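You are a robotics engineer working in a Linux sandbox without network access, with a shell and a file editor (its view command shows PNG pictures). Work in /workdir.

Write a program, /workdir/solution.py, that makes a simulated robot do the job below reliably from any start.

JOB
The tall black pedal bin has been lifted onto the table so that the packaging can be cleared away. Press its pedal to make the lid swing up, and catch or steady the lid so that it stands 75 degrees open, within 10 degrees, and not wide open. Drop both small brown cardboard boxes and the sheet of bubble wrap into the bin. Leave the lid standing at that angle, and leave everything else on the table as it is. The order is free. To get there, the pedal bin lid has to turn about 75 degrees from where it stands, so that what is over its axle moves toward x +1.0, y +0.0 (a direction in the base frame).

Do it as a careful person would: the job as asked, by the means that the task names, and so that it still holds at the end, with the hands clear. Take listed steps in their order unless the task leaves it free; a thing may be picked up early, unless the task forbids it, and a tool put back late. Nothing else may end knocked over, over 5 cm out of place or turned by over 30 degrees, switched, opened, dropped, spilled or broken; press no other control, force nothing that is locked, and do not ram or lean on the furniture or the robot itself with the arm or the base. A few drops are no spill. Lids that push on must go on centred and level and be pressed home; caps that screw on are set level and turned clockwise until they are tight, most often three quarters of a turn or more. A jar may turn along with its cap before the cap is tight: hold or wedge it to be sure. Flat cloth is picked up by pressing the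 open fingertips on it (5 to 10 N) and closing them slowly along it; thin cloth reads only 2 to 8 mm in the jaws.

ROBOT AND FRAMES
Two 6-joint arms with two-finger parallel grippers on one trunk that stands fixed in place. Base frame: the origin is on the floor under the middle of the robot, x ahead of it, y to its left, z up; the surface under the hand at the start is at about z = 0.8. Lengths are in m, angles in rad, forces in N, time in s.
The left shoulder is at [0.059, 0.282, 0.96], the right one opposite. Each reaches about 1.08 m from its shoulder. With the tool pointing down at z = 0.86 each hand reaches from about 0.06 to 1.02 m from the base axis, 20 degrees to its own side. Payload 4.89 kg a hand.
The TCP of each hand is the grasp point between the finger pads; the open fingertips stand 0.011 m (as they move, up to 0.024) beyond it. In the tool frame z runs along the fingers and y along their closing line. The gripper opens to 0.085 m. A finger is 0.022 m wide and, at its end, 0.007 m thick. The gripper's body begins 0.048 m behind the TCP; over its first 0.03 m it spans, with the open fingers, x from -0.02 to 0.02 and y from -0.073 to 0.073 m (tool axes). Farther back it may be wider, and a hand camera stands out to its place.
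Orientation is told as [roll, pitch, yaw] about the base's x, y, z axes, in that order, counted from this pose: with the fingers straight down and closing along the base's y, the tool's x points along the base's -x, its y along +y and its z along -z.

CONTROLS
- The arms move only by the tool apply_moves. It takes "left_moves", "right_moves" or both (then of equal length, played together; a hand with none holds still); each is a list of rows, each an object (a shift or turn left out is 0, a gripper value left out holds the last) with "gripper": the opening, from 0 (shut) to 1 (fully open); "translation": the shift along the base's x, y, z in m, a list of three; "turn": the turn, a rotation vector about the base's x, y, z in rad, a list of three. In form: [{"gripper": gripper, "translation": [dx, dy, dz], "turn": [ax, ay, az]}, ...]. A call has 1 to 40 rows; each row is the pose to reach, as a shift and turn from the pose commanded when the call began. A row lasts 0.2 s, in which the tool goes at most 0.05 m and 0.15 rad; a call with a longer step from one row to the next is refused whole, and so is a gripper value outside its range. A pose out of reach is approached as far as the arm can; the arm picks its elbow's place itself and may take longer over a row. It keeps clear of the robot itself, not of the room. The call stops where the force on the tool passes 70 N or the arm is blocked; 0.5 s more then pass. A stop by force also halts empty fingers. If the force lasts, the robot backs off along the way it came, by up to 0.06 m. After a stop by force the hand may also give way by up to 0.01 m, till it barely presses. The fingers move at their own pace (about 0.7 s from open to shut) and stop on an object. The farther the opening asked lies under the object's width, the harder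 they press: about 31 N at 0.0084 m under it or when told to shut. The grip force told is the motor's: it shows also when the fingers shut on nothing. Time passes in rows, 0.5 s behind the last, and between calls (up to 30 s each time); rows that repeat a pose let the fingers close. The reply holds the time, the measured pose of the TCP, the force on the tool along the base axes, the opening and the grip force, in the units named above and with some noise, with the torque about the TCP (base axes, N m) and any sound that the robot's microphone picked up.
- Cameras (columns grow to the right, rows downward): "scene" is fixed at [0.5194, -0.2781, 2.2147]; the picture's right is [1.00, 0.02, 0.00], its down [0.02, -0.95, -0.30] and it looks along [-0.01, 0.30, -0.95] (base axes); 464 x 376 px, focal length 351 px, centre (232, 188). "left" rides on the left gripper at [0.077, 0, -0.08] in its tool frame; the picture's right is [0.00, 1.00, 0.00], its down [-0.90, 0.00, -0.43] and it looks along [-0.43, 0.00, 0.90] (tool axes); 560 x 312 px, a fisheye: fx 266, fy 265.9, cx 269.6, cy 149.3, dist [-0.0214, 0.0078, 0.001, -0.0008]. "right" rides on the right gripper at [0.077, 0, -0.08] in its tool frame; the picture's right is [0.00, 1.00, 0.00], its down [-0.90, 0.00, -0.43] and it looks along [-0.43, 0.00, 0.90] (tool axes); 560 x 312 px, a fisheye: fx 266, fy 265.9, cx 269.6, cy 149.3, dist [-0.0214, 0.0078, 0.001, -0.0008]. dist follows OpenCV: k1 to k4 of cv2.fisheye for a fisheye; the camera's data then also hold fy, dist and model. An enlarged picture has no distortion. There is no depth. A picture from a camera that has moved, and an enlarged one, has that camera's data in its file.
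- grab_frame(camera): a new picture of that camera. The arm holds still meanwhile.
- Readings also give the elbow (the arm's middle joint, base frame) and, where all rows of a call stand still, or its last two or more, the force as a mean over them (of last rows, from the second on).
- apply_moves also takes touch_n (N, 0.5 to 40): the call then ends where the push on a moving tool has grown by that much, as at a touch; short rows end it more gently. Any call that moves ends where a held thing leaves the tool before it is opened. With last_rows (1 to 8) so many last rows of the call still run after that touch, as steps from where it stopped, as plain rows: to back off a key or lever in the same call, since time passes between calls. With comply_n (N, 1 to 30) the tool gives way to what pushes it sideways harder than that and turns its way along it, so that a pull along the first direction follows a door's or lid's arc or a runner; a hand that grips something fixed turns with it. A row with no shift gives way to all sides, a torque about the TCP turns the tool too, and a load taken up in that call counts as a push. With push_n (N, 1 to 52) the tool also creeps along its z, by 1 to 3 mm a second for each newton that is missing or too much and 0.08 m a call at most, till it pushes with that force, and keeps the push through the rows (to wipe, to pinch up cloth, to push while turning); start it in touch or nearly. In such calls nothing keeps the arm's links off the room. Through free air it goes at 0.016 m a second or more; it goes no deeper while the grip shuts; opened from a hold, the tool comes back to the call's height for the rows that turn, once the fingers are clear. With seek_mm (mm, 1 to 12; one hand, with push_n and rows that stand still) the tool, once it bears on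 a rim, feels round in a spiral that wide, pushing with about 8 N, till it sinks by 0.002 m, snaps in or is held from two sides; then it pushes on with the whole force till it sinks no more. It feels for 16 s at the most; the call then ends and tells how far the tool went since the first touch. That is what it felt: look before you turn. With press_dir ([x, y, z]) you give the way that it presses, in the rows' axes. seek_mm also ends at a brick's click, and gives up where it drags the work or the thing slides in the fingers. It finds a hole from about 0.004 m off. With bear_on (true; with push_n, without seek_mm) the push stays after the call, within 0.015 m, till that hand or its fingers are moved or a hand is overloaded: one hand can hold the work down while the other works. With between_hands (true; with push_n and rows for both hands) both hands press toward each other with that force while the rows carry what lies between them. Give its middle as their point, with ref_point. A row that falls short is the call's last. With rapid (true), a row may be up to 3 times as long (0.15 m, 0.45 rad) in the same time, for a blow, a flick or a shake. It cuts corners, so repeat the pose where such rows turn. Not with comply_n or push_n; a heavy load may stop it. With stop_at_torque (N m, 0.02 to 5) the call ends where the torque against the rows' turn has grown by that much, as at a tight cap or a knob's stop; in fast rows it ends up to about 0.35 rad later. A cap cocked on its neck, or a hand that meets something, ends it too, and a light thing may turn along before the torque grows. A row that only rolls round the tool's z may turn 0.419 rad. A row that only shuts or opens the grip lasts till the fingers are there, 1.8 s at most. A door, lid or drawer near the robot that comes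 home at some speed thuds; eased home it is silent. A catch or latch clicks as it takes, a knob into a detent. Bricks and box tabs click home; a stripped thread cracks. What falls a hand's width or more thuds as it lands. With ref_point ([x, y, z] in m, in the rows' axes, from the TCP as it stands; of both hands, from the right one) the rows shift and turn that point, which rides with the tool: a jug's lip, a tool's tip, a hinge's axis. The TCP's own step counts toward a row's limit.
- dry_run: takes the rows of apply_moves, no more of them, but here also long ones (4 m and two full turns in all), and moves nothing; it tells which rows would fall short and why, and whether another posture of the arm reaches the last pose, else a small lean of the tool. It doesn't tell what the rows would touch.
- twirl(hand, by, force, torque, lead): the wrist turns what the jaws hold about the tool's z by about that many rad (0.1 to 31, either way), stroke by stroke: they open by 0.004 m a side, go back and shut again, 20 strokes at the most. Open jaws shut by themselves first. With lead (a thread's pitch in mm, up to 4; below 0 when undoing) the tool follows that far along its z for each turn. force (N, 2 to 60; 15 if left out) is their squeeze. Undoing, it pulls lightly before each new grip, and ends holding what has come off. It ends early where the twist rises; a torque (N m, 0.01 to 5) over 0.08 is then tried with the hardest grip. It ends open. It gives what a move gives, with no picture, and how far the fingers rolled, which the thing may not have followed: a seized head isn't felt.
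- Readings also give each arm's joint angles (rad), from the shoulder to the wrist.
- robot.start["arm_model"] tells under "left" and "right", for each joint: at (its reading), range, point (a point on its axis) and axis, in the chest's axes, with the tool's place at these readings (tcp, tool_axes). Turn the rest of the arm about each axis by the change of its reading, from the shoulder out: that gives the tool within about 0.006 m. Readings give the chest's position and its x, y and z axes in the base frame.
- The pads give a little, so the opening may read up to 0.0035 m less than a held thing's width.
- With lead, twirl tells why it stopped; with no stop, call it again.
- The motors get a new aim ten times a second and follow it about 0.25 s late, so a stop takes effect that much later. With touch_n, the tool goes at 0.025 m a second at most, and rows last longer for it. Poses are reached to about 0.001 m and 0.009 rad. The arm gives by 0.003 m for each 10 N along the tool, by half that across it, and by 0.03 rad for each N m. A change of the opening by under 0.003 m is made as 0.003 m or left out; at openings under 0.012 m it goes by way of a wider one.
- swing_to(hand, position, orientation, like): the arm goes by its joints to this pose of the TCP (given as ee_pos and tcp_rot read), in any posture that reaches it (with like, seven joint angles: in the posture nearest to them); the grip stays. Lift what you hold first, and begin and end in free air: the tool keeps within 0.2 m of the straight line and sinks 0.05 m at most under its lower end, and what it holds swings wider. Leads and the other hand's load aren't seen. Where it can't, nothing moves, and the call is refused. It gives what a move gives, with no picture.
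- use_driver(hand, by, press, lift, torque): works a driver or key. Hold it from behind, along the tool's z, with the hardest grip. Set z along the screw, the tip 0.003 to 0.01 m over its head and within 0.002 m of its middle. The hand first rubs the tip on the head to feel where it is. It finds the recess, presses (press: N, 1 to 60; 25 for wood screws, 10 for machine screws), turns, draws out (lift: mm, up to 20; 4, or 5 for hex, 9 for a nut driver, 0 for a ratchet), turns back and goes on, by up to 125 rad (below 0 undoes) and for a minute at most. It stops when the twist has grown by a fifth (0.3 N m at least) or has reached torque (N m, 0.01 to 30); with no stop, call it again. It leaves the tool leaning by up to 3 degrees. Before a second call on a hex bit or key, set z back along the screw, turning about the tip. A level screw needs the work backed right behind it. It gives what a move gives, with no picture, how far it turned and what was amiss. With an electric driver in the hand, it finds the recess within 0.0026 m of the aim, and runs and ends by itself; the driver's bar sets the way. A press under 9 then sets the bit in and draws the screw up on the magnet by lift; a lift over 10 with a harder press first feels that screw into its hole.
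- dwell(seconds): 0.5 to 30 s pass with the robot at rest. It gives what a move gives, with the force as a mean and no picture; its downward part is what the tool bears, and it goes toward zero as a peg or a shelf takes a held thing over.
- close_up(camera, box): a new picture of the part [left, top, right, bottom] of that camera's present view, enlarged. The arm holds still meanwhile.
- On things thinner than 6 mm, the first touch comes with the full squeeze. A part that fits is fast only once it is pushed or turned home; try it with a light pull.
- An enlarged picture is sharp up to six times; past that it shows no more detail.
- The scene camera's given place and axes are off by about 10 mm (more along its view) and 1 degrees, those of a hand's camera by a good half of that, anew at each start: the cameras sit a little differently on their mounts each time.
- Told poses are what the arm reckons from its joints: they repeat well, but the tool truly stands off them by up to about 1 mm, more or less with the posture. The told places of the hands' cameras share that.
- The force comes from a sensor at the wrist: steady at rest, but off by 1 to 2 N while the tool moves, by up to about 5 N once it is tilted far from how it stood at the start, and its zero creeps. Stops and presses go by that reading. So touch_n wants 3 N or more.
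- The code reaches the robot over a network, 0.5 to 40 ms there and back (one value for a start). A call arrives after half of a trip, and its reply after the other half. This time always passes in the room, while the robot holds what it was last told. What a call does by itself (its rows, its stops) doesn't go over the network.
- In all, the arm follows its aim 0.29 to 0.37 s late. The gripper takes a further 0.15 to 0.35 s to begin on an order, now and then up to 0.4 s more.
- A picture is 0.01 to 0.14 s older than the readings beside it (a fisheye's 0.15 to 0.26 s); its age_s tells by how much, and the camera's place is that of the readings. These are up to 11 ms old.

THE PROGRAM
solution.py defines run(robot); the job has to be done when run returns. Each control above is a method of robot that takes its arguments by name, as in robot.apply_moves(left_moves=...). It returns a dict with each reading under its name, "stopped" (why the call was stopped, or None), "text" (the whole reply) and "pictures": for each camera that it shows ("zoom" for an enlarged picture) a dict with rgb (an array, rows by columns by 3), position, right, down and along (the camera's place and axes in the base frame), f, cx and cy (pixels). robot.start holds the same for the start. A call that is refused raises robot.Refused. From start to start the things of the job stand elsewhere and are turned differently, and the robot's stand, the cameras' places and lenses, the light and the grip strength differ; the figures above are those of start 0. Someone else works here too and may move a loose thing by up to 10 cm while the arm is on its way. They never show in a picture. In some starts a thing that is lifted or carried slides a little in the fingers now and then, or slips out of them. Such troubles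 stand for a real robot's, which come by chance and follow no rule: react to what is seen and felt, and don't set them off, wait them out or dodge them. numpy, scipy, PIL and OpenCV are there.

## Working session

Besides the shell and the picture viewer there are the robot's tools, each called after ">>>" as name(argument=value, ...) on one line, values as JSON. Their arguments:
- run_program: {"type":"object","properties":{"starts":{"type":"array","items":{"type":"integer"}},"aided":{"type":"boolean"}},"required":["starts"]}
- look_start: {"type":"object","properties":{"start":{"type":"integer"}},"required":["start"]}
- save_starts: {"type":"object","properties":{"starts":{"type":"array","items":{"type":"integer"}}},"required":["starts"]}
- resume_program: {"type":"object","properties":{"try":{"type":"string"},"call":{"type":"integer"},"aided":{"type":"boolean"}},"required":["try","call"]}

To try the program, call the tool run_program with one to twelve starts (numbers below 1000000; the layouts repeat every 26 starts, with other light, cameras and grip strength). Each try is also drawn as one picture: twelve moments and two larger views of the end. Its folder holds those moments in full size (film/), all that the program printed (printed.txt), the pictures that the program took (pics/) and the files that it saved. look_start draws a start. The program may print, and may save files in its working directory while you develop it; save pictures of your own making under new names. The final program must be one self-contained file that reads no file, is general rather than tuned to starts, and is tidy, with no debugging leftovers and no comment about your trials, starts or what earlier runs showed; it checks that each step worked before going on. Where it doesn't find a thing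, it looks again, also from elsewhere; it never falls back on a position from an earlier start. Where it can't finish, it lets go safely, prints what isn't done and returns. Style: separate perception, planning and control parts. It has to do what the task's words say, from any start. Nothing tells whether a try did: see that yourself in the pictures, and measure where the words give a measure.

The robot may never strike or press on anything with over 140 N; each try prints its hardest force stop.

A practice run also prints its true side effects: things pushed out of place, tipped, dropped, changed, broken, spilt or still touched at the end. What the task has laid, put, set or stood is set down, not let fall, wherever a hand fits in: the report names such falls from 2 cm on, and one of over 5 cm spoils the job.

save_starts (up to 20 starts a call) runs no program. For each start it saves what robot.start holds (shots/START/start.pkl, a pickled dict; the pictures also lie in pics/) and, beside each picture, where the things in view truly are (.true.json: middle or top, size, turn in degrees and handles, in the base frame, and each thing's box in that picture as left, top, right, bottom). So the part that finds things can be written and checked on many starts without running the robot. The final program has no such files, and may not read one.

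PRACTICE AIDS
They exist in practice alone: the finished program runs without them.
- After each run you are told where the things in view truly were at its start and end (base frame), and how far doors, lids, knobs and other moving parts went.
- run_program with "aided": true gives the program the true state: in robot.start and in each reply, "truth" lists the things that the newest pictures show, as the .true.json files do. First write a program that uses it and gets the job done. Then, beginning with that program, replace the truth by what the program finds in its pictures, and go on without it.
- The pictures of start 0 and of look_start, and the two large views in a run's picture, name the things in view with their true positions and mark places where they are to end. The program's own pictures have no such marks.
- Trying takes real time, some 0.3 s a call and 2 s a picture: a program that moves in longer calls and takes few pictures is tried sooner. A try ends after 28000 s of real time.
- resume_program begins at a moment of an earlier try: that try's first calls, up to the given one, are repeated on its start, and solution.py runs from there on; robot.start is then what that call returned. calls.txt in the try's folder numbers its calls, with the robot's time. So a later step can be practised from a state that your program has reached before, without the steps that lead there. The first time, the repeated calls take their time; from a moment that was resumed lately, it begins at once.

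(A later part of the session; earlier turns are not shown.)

View /workdir/dev/v.png

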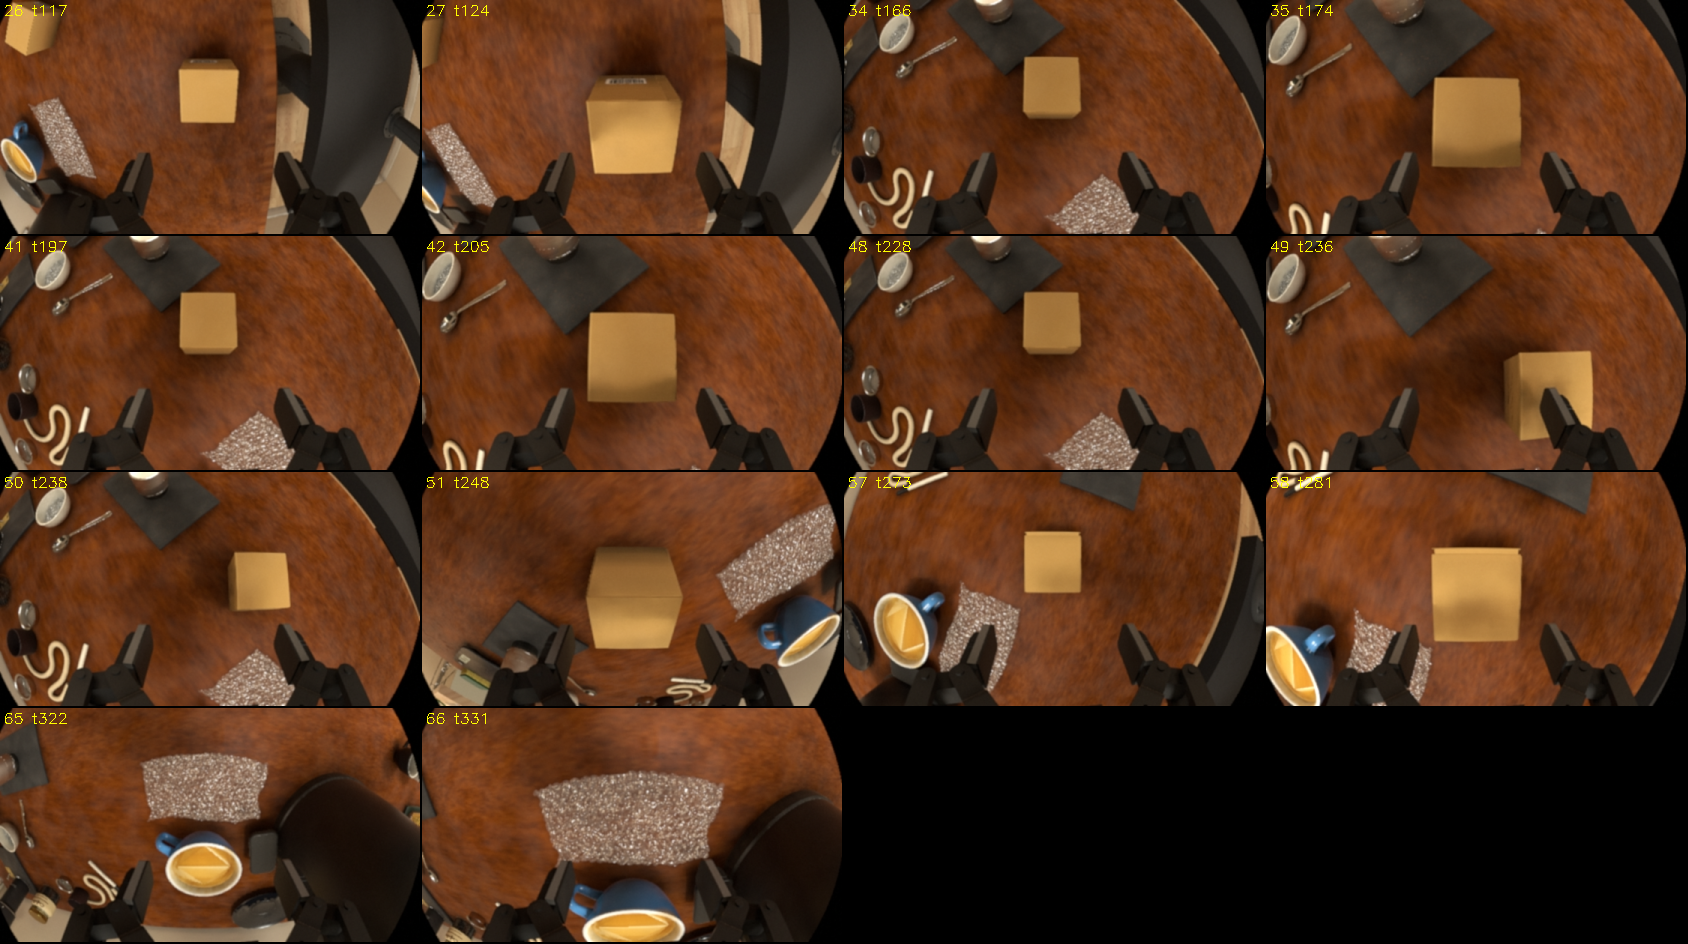

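```bash
cd /workdir && ls src dev runs && cat build.sh && wc -l src/*.py && cat src/00_head.py src/05_const.py src/10_geometry.py src/15_things.py src/20_view.py
```

```text
dev:
clutter.pkl
common.py
e1.py
e2.py
e3.py
e4.py
e5.py
e6.py
e7.py
lib0.py
lib1.py
m_a.png
m_b.png
m_c.png
mock0.py
mont.py
mounts.pkl
ov.py
pics.py
rec.py
sheet.py
t1.py
t10.py
t11.py
t12.py
t13.py
t14.py
t2.py
t3.py
t4.py
t5.py
t6.py
t7.py
t8.py
t9.py
t_kin.py
truth.py
v.png

runs:
003_start0
004_start0
005_start0
006_start0
007_start0
008_start0
009_start21
009_start25
009_start4
009_start9
010_start13
010_start17
010_start21
010_start25
010_start3
010_start4
010_start8
010_start9
011_start0
013_start0
014_start17
014_start21
014_start23
014_start3
014_start4
014_start9

src:
00_head.py
05_const.py
10_geometry.py
15_things.py
20_view.py
21_colour.py
22_find.py
24_clutter.py
30_kin.py
32_space.py
34_plan.py
40_body.py
50_job.py
#!/bin/bash
# usage: build.sh [dev [cheats]]
python3 - "$@" <<'PY'
import glob,sys
s='\n\n\n'.join(open(f).read().strip('\n') for f in sorted(glob.glob('/workdir/src/*.py')))+'\n'
if len(sys.argv)>1: s+='\nCHEAT=%r\n'%sys.argv[2:]+open('/workdir/dev/rec.py').read()
open('/workdir/solution.py','w').write(s)
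PY
python3 -c "exec(open('/workdir/solution.py').read())"
    9 src/00_head.py
   34 src/05_const.py
   33 src/10_geometry.py
   82 src/15_things.py
   99 src/20_view.py
  111 src/21_colour.py
  199 src/22_find.py
   56 src/24_clutter.py
  117 src/30_kin.py
  129 src/32_space.py
  213 src/34_plan.py
  133 src/40_body.py
  317 src/50_job.py
 1532 total
import contextlib
import itertools
from dataclasses import dataclass

import cv2
import numpy as np
from scipy import ndimage, optimize
from scipy.spatial.transform import Rotation

# ======================================================================
# What is known of the things of the job (m, rad)
# ======================================================================

TABLE_Z = 0.8
TABLE_LOW, TABLE_HIGH = (0.16, -0.85), (1.2, 0.85)        # the stretch of table that is searched
HANDS = ("right", "left")
JAW_SPAN = 0.085
CAMERA_IN_TOOL = np.array([0.077, 0.0, -0.08])
CAMERA_PITCH = 0.445                                       # it looks this far in toward the fingers

BIN_RADIUS, BIN_INNER_RADIUS = 0.125, 0.115
RIM_Z = TABLE_Z + 0.345
HINGE_Z = TABLE_Z + 0.349
LID_PROFILE = ((0.125, -0.003), (0.125, 0.003), (0.105, 0.019), (0.06, 0.029), (0.0, 0.032))   # radius, height
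TAB_REACH, TAB_HALF_WIDTH = 0.145, 0.037
PEDAL_NEAR, PEDAL_FAR, PEDAL_HALF_WIDTH = 0.128, 0.173, 0.046
PEDAL_Z = TABLE_Z + 0.045
PEDAL_TRAVEL = 0.029
PEDAL_SPOT = 0.157                                         # where to press, from the bin's middle

# The pedal alone leaves the lid short of where the hinge's friction holds it. That hold is surest near
# the lid's balance, so the lid is set in the upper part of the 65 to 85 degrees that the job allows.
LID_BY_PEDAL = np.radians(68.2)
LID_STANDS = np.radians(74)
LID_GOAL, LID_LEEWAY = np.radians(81.5), np.radians(2)
LID_WIDEST = np.radians(94)

BOX_COUNT = 2
BOX_SIDE = 0.067
BOX_GRIP_Z = TABLE_Z + 0.036
WRAP_AREA = 0.02
WRAP_Z = TABLE_Z + 0.006

# ======================================================================
# Geometry helpers
# ======================================================================

UP = np.array([0.0, 0.0, 1.0])
TOOL_DOWN = np.diag([-1.0, 1.0, -1.0])


def rotation(vector):
    return Rotation.from_rotvec(vector).as_matrix()


def rotation_vector(matrix):
    return Rotation.from_matrix(matrix).as_rotvec()


def heading(angle):
    """Level unit vector at this angle from the base's x."""
    return np.stack([np.cos(angle), np.sin(angle), np.zeros_like(angle, float)], axis=-1)


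def tool_axes(yaw=0.0, tilt=0.0, toward=0.0):
    """Axes of a tool that points down, is turned by yaw and then tips its fingers toward a heading."""
    tipping = np.expand_dims(tilt, -1) * np.cross(heading(toward), UP)
    return rotation(tipping) @ rotation(np.expand_dims(yaw, -1) * UP) @ TOOL_DOWN


def at_height(point, z):
    return np.array([point[0], point[1], z])


def wrapped(angle, period=2 * np.pi):
    return (angle + period / 2) % period - period / 2
def rectangle(near, far, half_width):
    return np.array([[near, -half_width], [far, -half_width], [far, half_width], [near, half_width]])


def circle(radius, count=36):
    turn = np.linspace(0, 2 * np.pi, count, endpoint=False)
    return radius * np.column_stack([np.cos(turn), np.sin(turn)])


@dataclass(eq=False)
class Placed:
    """Something that stands at (x, y) and faces along yaw."""
    x: float
    y: float
    yaw: float

    @property
    def front(self):
        return heading(self.yaw)

    def at(self, level, z):
        """Base-frame points for (ahead, left) places in the thing's own frame, at the height z."""
        return np.array([self.x, self.y, z]) + np.asarray(level) @ np.array([self.front, heading(self.yaw + np.pi / 2)])

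    def middle(self, z=TABLE_Z):
        return np.array([self.x, self.y, z])

    def distance_to(self, other):
        return np.hypot(self.x - other.x, self.y - other.y)


class Box(Placed):
    name = "box"
    GAP, LEEWAY = (0.058, 0.079), 0.008                             # jaws that hold it; how far off a grasp may be
    IN_HAND = [(0, 0, 0.004, 0.052), (0, 0, 0.016, 0.048)]          # spheres in the tool frame

    def corners(self):
        square = rectangle(-BOX_SIDE / 2, BOX_SIDE / 2, BOX_SIDE / 2)
        return np.vstack([self.at(square, TABLE_Z), self.at(square, TABLE_Z + BOX_SIDE)])


@dataclass(eq=False)
class Wrap(Placed):
    """yaw runs along the sheet's length."""
    outline: np.ndarray

    name = "bubble wrap"
    GAP, LEEWAY = (0.003, 0.04), 0.03
    IN_HAND = [(x, 0, 0.01, 0.03) for x in (-0.04, 0.04)] + [(x, y, 0.06, 0.035) for x in (-0.035, 0.035) for y in (-0.015, 0.015)]

    def corners(self):
        return self.outline


class Bin(Placed):
    """yaw points from the middle to the pedal; the hinge is on the other side."""

    def lid_frame(self, angle):
        """The hinge, and as columns the lid's axes: toward its tab, along the hinge, out of its top."""
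        left = heading(self.yaw + np.pi / 2)
        return self.at([-BIN_RADIUS, 0], HINGE_Z), rotation(-angle * left) @ np.column_stack([self.front, left, UP])

    def on_lid(self, angle, local):
        hinge, axes = self.lid_frame(angle)
        return hinge + np.asarray(local) @ axes.T

    def swung(self, point, angle):
        """A point carried round the hinge as the lid opens by this much."""
        hinge, axes = self.lid_frame(0.0)
        return self.on_lid(angle, (point - hinge) @ axes)

    def lid_points(self, angle):
        dome = [np.column_stack([circle(radius) + [BIN_RADIUS, 0], np.full(36, z)]) for radius, z in LID_PROFILE]
        tab = np.column_stack([rectangle(0.12, TAB_REACH, TAB_HALF_WIDTH) + [BIN_RADIUS, 0], np.full(4, 0.002)])
        return self.on_lid(angle, np.vstack(dome + [tab]))

    def body_points(self):
        return np.vstack([self.at(circle(BIN_RADIUS), TABLE_Z), self.at(circle(BIN_RADIUS), HINGE_Z)])

    def pedal_points(self, margin=0.0):
        plate = rectangle(PEDAL_NEAR, PEDAL_FAR + margin, PEDAL_HALF_WIDTH + margin)
        return np.vstack([self.at(plate, PEDAL_Z), self.at(plate, PEDAL_Z - 0.012)])
# ======================================================================
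# Perception: pictures and their cameras
# ======================================================================

class View:
    """A picture with its camera. mount is the camera's error: a shift and a turn in its own axes."""

    def __init__(self, camera, picture, mount=None):
        self.camera = camera
        self.rgb = np.asarray(picture["rgb"], np.float32)
        self.told_position = np.array(picture["position"], float)
        self.told_axes = np.column_stack([picture["right"], picture["down"], picture["along"]])
        self.focal = np.array([picture["f"], picture.get("fy", picture["f"])])
        self.centre = np.array([picture["cx"], picture["cy"]]) - 0.5
        self.dist = np.array(picture["dist"]) if picture.get("model") == "fisheye" else None
        self.size = np.array(self.rgb.shape[1::-1])
        self.usable = np.ones(self.rgb.shape[:2], np.uint8)
        if self.dist is not None:
            columns, rows = np.meshgrid(*map(np.arange, self.size))
            self.usable[np.hypot(columns - self.centre[0], rows - self.centre[1]) > 1.0 * self.focal[0]] = 0
        self.correct(np.zeros(6) if mount is None else mount)

    def correct(self, mount):
        self.position = self.told_position + self.told_axes @ mount[:3]
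        self.axes = self.told_axes @ rotation(mount[3:])

    def _bent(self, angle):
        return angle * (1 + sum(k * angle ** (2 * i + 2) for i, k in enumerate(self.dist)))

    def project(self, points):
        """Pixels (column, row) of points; those behind the camera land far outside the picture."""
        local = (np.asarray(points) - self.position) @ self.axes
        depth = np.maximum(local[..., 2:], 1e-3)
        plane = local[..., :2] / depth
        if self.dist is not None:
            slope = np.linalg.norm(plane, axis=-1, keepdims=True) + 1e-9
            plane = plane * self._bent(np.arctan(slope)) / slope
        return np.where(local[..., 2:] > 1e-3, plane * self.focal + self.centre, -1e4)

    def rays(self, pixels):
        plane = (np.asarray(pixels, float) - self.centre) / self.focal
        if self.dist is not None:
            bent = np.linalg.norm(plane, axis=-1, keepdims=True) + 1e-9
            angle = bent
            for _ in range(4):
                angle = angle + bent - self._bent(angle)
            plane = plane * np.tan(np.minimum(angle, 1.5)) / bent
        return np.concatenate([plane, np.ones_like(plane[..., :1])], axis=-1) @ self.axes.T

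    def on_level(self, pixels, z):
        """Where the rays of these pixels meet the level z."""
        rays = self.rays(pixels)
        return self.position + rays * (z - self.position[2]) / np.minimum(rays[..., 2:], -1e-3)

    def sample(self, image, points, smooth=True):
        """What an image of this view shows at these points (0 outside it)."""
        pixels = self.project(points).astype(np.float32)
        flat = pixels.reshape(-1, 2)
        padded = np.pad(flat, ((0, -len(flat) % 256), (0, 0))).reshape(-1, 256, 2)
        values = cv2.remap(image, padded, None, cv2.INTER_LINEAR if smooth else cv2.INTER_NEAREST)
        return values.reshape(-1, *image.shape[2:])[:len(flat)].reshape(pixels.shape[:-1] + image.shape[2:])

    def sees(self, points):
        return self.sample(self.usable, points, smooth=False) > 0

    def blank(self, centres, radii):
        """Mark what these spheres hide as not usable."""
        for centre, radius in zip(centres, radii):
            toward = centre - self.position
            distance = np.linalg.norm(toward)
            if distance < 1.2 * radius or toward @ self.axes[:, 2] < 0.3 * distance:
                continue
            u = np.cross(toward, self.axes[:, 0])
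            v = np.cross(toward, u)
            turn = np.linspace(0, 2 * np.pi, 16, endpoint=False)[:, None]
            ring = np.cos(turn) * u / np.linalg.norm(u) + np.sin(turn) * v / np.linalg.norm(v)
            outline = self.project(centre + ring * radius / np.sqrt(1 - (radius / distance) ** 2))
            if outline.min() > -1e4:
                cv2.fillConvexPoly(self.usable, np.clip(outline, -2e3, 2e3).astype(np.int32), 0)


class Grid:
    """Square cells over a level patch; rows run along x and columns along y."""

    def __init__(self, low, high, cell):
        self.low, self.cell = np.array(low[:2], float), cell
        self.shape = tuple(np.ceil((np.array(high[:2]) - self.low) / cell).astype(int))

    def points(self, z):
        return self.place(np.indices(self.shape).transpose(1, 2, 0), z)

    def place(self, index, z):
        level = self.low + np.asarray(index) * self.cell
        return np.concatenate([level, np.full_like(level[..., :1], z)], axis=-1)

    def index(self, points):
        index = np.rint((np.asarray(points)[..., :2] - self.low) / self.cell).astype(int)
        index = np.clip(index, 0, np.array(self.shape) - 1)
        return index[..., 0], index[..., 1]
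```

```bash
cd /workdir && cat src/21_colour.py src/22_find.py
```

```text
# ======================================================================
# Perception: colours and the cameras' mounts
# ======================================================================

def log_colour(rgb, blur=1.0):
    """Per pixel: red over green, green over blue, and brightness, all as logarithms."""
    level = np.log(cv2.GaussianBlur(rgb, (0, 0), blur) + 4)
    return np.dstack([level[..., 0] - level[..., 1], level[..., 1] - level[..., 2], level[..., 1]])


def table_colour(views):
    """The log colour of the bare table, which is the reddest wide surface before the robot."""
    points = Grid((0.3, -0.45), (0.9, 0.45), 0.008).points(TABLE_Z)
    found = np.vstack([view.sample(log_colour(view.rgb), points)[view.sees(points)] for view in views])
    return np.median(found[found[:, 0] > np.percentile(found[:, 0], 40)], axis=0)


def is_wood(colour):
    """Colours are told relative to the bare table, which takes out light and colour cast."""
    red, yellow, bright = np.moveaxis(colour, -1, 0)
    return (red > -0.2) & (red < 0.3) & (np.abs(yellow) < 0.5) & (bright > -0.9) & (bright < 0.6)


def is_cardboard(colour):
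    red, yellow, bright = np.moveaxis(colour, -1, 0)
    return (red > -0.5) & (red < -0.2) & (yellow > -0.28) & (yellow < 0.35) & (bright > 0.35)


def is_grey(colour):
    return (colour[..., 0] < -0.33) & (colour[..., 1] < -0.3)


def grain_map(view, points, cell):
    """The wood's grain as this view shows it on the table plane, and where it shows bare wood."""
    middle = view.on_level(view.size / 2, TABLE_Z)
    pixel = np.linalg.norm(middle - view.position) / view.focal[0]
    sharp = log_colour(view.rgb, max(0.5, 0.45 * cell / pixel))
    grain = view.sample(sharp[..., 2] + sharp[..., 1] * 0.5 + sharp[..., 0] * 0.5, points)
    steep = (view.position[2] - TABLE_Z) / np.linalg.norm(points - view.position, axis=-1) > 0.55
    bare = ndimage.binary_erosion(is_wood(view.sample(view.colour, points)) & view.sees(points) & steep, iterations=2)
    weight = bare.astype(np.float32)

    def mean(width):
        return cv2.GaussianBlur(grain * weight, (0, 0), width) / (cv2.GaussianBlur(weight, (0, 0), width) + 1e-4)

    return np.clip(mean(0.9) - mean(4.0), -0.08, 0.08) * weight, weight


def peak_of(score):
    """The best place in a score map, to a fraction of a cell; None if it is weak or not the only one."""
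    row, column = np.unravel_index(np.argmax(score), score.shape)
    best = score[row, column]
    if best < 0.55 or min(row, column) == 0 or max(row, column) == len(score) - 1:
        return None
    rest = score.copy()
    rest[max(row - 3, 0):row + 4, max(column - 3, 0):column + 4] = -1
    if rest.max() > best - 0.12:
        return None
    sides = np.array([[score[row - 1, column], score[row + 1, column]], [score[row, column - 1], score[row, column + 1]]])
    return np.array([row, column]) + 0.5 * (sides[:, 0] - sides[:, 1]) / (sides.sum(1) - 2 * best - 1e-9)


def grain_matches(views, search):
    """For pairs of views: the pixels in each that show the same bit of grain, up to search apart."""
    grid, half = Grid(TABLE_LOW, TABLE_HIGH, 0.003), 12
    reach = half + int(search / grid.cell)
    points = grid.points(TABLE_Z)
    maps = [grain_map(view, points, grid.cell) for view in views]
    rows, columns = np.meshgrid(*(np.arange(reach, n - reach, 20) for n in grid.shape))
    places = np.column_stack([rows.ravel(), columns.ravel()])
    bare = [cv2.blur(weight, (2 * half + 1,) * 2)[tuple(places.T)] > 0.85 for _, weight in maps]
    matches = []
    for a, b in itertools.combinations(range(len(views)), 2):
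        if np.linalg.norm(views[a].position - views[b].position) < 0.02:
            continue
        pairs = []
        for row, column in places[bare[a] & bare[b]]:
            patch = maps[a][0][row - half:row + half + 1, column - half:column + half + 1]
            area = maps[b][0][row - reach:row + reach + 1, column - reach:column + reach + 1]
            peak = peak_of(cv2.matchTemplate(area, patch, cv2.TM_CCOEFF_NORMED))
            if peak is not None:
                pairs.append([(row, column), (row, column) + peak - (reach - half)])
        if pairs:
            found = grid.place(np.array(pairs), TABLE_Z)
            matches.append((views[a], views[a].project(found[:, 0]), views[b], views[b].project(found[:, 1])))
    return matches


def calibrate(views):
    """The mount errors of the cameras that make the table's grain agree between all views."""
    cameras = ("scene",) + HANDS
    spread = np.array([[0.01, 0.01, 0.02] + [0.017] * 3] + [[0.006] * 3 + [0.01] * 3] * 2)
    mounts = np.zeros((3, 6))

    def apply(values):
        for view in views:
            view.correct(values.reshape(3, 6)[cameras.index(view.camera)])

    def misfit(values):
        apply(values)
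        apart = [(a.on_level(in_a, TABLE_Z) - b.on_level(in_b, TABLE_Z))[:, :2].ravel() for a, in_a, b, in_b in matches]
        return np.concatenate([np.concatenate(apart) / 0.001, values / spread.ravel()])

    for search, tolerance in ((0.07, 4.0), (0.018, 0.7)):
        apply(mounts)
        matches = grain_matches(views, search)
        if matches:
            mounts = optimize.least_squares(misfit, mounts.ravel(), loss="soft_l1" if tolerance > 1 else "cauchy",
                                            f_scale=tolerance, x_scale=spread.ravel(), max_nfev=25).x.reshape(3, 6)
    apply(mounts)
    return dict(zip(cameras, mounts))
# ======================================================================
# Perception: finding the things
# ======================================================================

BOX_QUALITY = 0.62


def hull_of(view, points):
    return cv2.convexHull(view.project(points).astype(np.float32))[:, 0]


def silhouette(view, points):
    """A mask of what the convex thing with these corners covers in the view."""
    mask = np.zeros(view.usable.shape, np.uint8)
    hull = hull_of(view, points)
    if hull.min() > -1e4:
        cv2.fillConvexPoly(mask, np.rint(np.clip(hull, -2e3, 2e3)).astype(np.int32), 1)
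    return mask > 0


def across_outline(view, image, points, gap, count=96):
    """Values of an image just inside and just outside a convex thing's outline, and where both are seen."""
    hull = hull_of(view, points)
    step = np.roll(hull, -1, axis=0) - hull
    length = np.linalg.norm(step, axis=1) + 1e-6
    ends = np.cumsum(length)
    along = (np.arange(count) + 0.5) / count * ends[-1]
    edge = np.searchsorted(ends, along)
    direction = step[edge] / length[edge, None]
    spots = hull[edge] + direction * (along - ends[edge] + length[edge])[:, None]
    pixels = gap * view.focal[0] / np.linalg.norm(np.mean(points, axis=0) - view.position)
    outward = direction[:, ::-1] * [1, -1] * max(pixels, 1.2)
    both = np.stack([spots - outward, spots + outward]).astype(np.float32)
    inside, outside = cv2.remap(image, both, None, cv2.INTER_LINEAR)
    return inside, outside, cv2.remap(view.usable, both, None, cv2.INTER_NEAREST).all(0)


def refine(score, start, steps, precision=0.05):
    """Climb a score from start; steps set the scale of each parameter."""
    result = optimize.minimize(lambda u: -score(start + u * steps), np.zeros(len(steps)), method="Nelder-Mead",
                               options={"initial_simplex": np.vstack([np.zeros(len(steps)), np.eye(len(steps))]),
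                                        "xatol": precision, "fatol": 1e-3, "maxfev": 150})
    return start + result.x * steps, -result.fun


def agreed_map(views, test, points):
    """The share of the views seeing a point in which it passes a colour test (0 where none does)."""
    seen = np.array([view.sees(points) for view in views])
    passed = np.array([test(view.sample(view.colour, points)) for view in views])
    return ((passed & seen).sum(0) / np.maximum(seen.sum(0), 1)).astype(np.float32)


def edge_strength(inside, outside):
    return np.tanh(np.linalg.norm((inside - outside) * [1.0, 1.0, 0.6], axis=-1) / 0.35)


def hidden_by_bin(camera, points, pedal_bin, margin=0.0):
    """Whether the bin's body stands between a camera's place and these points."""
    ray = camera - points
    ray = ray[..., :2] * np.clip((HINGE_Z - points[..., 2:]) / np.maximum(ray[..., 2:], 1e-3), 1e-3, 1)
    offset = (pedal_bin.middle() - points)[..., :2]
    share = np.clip((offset * ray).sum(-1) / ((ray ** 2).sum(-1) + 1e-12), 0, 1)
    return np.linalg.norm(offset - share[..., None] * ray, axis=-1) < BIN_RADIUS + margin


def open_edges(near, far, half_width, gap):
    """Places just inside and just outside the three free sides of a plate that sticks out from the bin."""
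    ahead, across = np.linspace(near + 0.006, far - 0.006, 6), np.linspace(-half_width + 0.008, half_width - 0.008, 12)
    spots = np.array([(a, side * half_width) for side in (-1, 1) for a in ahead] + [(far, a) for a in across])
    outward = np.array([(0, side) for side in (-1, 1) for _ in ahead] + [(1, 0)] * len(across))
    return spots - gap * outward, spots + gap * outward


def plate_score(view, pedal_bin, plate, z, gap):
    """How well a grey plate's edges show in the view, and the share of them that the view can see."""
    inner, outer = (pedal_bin.at(places, z) for places in open_edges(*plate, gap))
    seen = view.sees(inner) & view.sees(outer)
    if z < RIM_Z:
        seen &= ~hidden_by_bin(view.position, inner, pedal_bin) & ~hidden_by_bin(view.position, outer, pedal_bin)
    inside, outside = view.sample(view.colour, inner), view.sample(view.colour, outer)
    greyness = np.clip((-0.15 - inside[:, 0]) / 0.2, 0, 1)
    return np.mean(edge_strength(inside, outside) * greyness * seen), seen.mean()


def pedal_score(view, pedal_bin, gap):
    return plate_score(view, pedal_bin, (PEDAL_NEAR, PEDAL_FAR, PEDAL_HALF_WIDTH), PEDAL_Z, gap)


def tab_score(view, pedal_bin, gap):
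    return plate_score(view, pedal_bin, (0.122, TAB_REACH, TAB_HALF_WIDTH), HINGE_Z + 0.002, gap)


def locate_lid(views):
    """Roughly where the shut lid is: a grey disc at the rim's height in all views. None if there is none."""
    grid = Grid(TABLE_LOW, TABLE_HIGH, 0.005)
    points = grid.points(HINGE_Z)
    grey = agreed_map([view for view in views if view.position[2] > HINGE_Z + 0.1], is_grey, points) ** 2
    distance = np.linalg.norm(np.indices((65, 65)) - 32, axis=0) * grid.cell
    disc, ring = distance < BIN_RADIUS - 0.01, (distance > BIN_RADIUS + 0.005) & (distance < BIN_RADIUS + 0.035)
    score = cv2.filter2D(grey, -1, (disc / disc.sum() - ring / ring.sum()).astype(np.float32))
    best = np.unravel_index(np.argmax(score), score.shape)
    return points[best] if score[best] > 0.35 else None


def fit_bin(views, guess):
    """The bin's place from the lid's outline, and its turn from the tab and the pedal. None if unsure."""
    above = [view for view in views if view.camera == "scene" and view.sees(guess)]
    if not above:
        return None

    def rim(place, gap):
        points = Bin(*place, 0).at(circle(BIN_RADIUS, 72), HINGE_Z + 0.002)
        found = [across_outline(view, view.colour, points, gap) for view in above]
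        return sum(np.sum(edge_strength(inside, outside) * is_grey(inside) * seen) for inside, outside, seen in found) / 96

    place = guess[:2]
    for gap in (0.012, 0.005, 0.002):
        place, _ = refine(lambda p: rim(p, gap), place, np.full(2, gap))

    def parts(yaw, gap):
        pedal_bin = Bin(*place, yaw)
        tabs = np.sum([tab_score(view, pedal_bin, gap) for view in above], axis=0)
        pedals = np.sum([pedal_score(view, pedal_bin, gap) for view in views], axis=0)
        return tabs[0] / max(tabs[1], 0.5) + pedals[0] / max(pedals[1], 1.0)

    yaws = np.radians(np.arange(0, 360, 3))
    yaws = yaws[np.argmax([parts(yaw, 0.005) for yaw in yaws])] + np.radians(np.arange(-5, 5.1, 0.5))
    scores = ndimage.gaussian_filter1d([parts(yaw, 0.003) for yaw in yaws], 1.5)
    return Bin(*place, yaws[np.argmax(scores)]) if scores.max() > 0.5 else None


def fit_box(view, guess):
    """The box near guess that best fits this view, and how well (about 1 for a true box).

    A side face may look like the top or like the table, so the top's outline and the whole outline both count."""
    red, yellow, bright = np.moveaxis(view.colour, -1, 0)
    tan = np.clip((bright - red) / 1.2, 0, 1) * np.clip((yellow + 0.4) / 0.15, 0, 1)

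    def fit(pose, gap):
        corners = Box(*pose).corners()
        found = [across_outline(view, tan, points, gap, 64) for points in (corners[4:], corners)]
        return sum(np.sum((inside - outside) * seen) / max(seen.sum(), 50) for inside, outside, seen in found) / 1.6

    def broad(pose):
        return (fit(pose, 0.004) + fit(pose, 0.012)) / 2

    starts = [np.array([guess.x, guess.y, yaw]) for yaw in np.radians(np.arange(0, 90, 10))]
    pose, _ = refine(broad, max(starts, key=broad), np.array([0.008, 0.008, 0.15]), 0.1)
    pose, _ = refine(lambda p: fit(p, 0.0012) + fit(p, 0.003), pose, np.array([0.003, 0.003, 0.04]))
    return Box(*pose), fit(pose, 0.004)


def find_boxes(views, low, high):
    """The boxes that these views show within a patch of the table, the clearest first."""
    grid = Grid(low, high, 0.003)
    points = grid.points(TABLE_Z + BOX_SIDE)
    found = []
    for view in views:
        cardboard = (is_cardboard(view.sample(view.colour, points)) & view.sees(points)).astype(np.uint8)
        depth = cv2.GaussianBlur(cv2.distanceTransform(cardboard, cv2.DIST_L2, 5), (0, 0), 1.5) * grid.cell
        peaks = (depth == ndimage.maximum_filter(depth, 17)) & (depth > 0.02) & (depth < 0.055)
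        for middle in points[peaks][:12]:
            if view.position[2] - middle[2] > 0.6 * np.linalg.norm(view.position - middle):
                found.append(fit_box(view, Box(*middle[:2], 0)))
    boxes = []
    for box, quality in sorted(found, key=lambda pair: -pair[1]):
        if quality > BOX_QUALITY and all(box.distance_to(other) > 0.05 for other in boxes):
            boxes.append(box)
    return boxes


def looks_like_wrap(view, points):
    """Where, over a grid of 2 mm cells, the view shows a pale glitter that lets the table's red through."""
    level = view.sample(log_colour(view.rgb, 0.5)[..., 2], points)
    speckle = np.abs(cv2.GaussianBlur(level, (0, 0), 0.7) - cv2.GaussianBlur(level, (0, 0), 2.5))
    glitter = cv2.medianBlur(np.clip(speckle * 1000, 0, 255).astype(np.uint8), 11) / 1000
    red, yellow, bright = np.moveaxis(cv2.blur(view.sample(view.colour, points), (5, 5)), -1, 0)
    pale = (red > -0.53) & (red < -0.28) & (yellow > -0.66) & (yellow < -0.33) & (bright > 0.1) & (bright < 1.3)
    return pale & (glitter > 0.02) & view.sees(points)


def find_wrap(views, low, high):
    """The sheet as these views show it within a patch of the table, or None."""
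    grid = Grid(low, high, 0.002)
    points = grid.points(WRAP_Z)
    passed, seen = sum(looks_like_wrap(view, points) for view in views), sum(view.sees(points) for view in views)
    mask = cv2.morphologyEx((passed > 0.4 * seen).astype(np.uint8), cv2.MORPH_CLOSE, np.ones((3, 3), np.uint8))
    mask = cv2.morphologyEx(mask, cv2.MORPH_OPEN, cv2.getStructuringElement(cv2.MORPH_ELLIPSE, (13, 13)))
    count, labels, stats, _ = cv2.connectedComponentsWithStats(mask)
    areas = stats[1:, cv2.CC_STAT_AREA] * grid.cell ** 2
    areas[areas > 1.6 * WRAP_AREA] = 0
    if count < 2 or areas.max() < 0.3 * WRAP_AREA:
        return None
    cells = np.argwhere(labels == 1 + np.argmax(areas)).astype(np.float32)
    outline = grid.place(cv2.boxPoints(cv2.minAreaRect(cells)), WRAP_Z)
    width, length = sorted([outline[1] - outline[0], outline[2] - outline[1]], key=np.linalg.norm)
    if np.linalg.norm(width) < 0.05:
        return None
    return Wrap(*outline.mean(0)[:2], np.arctan2(length[1], length[0]), outline)
```

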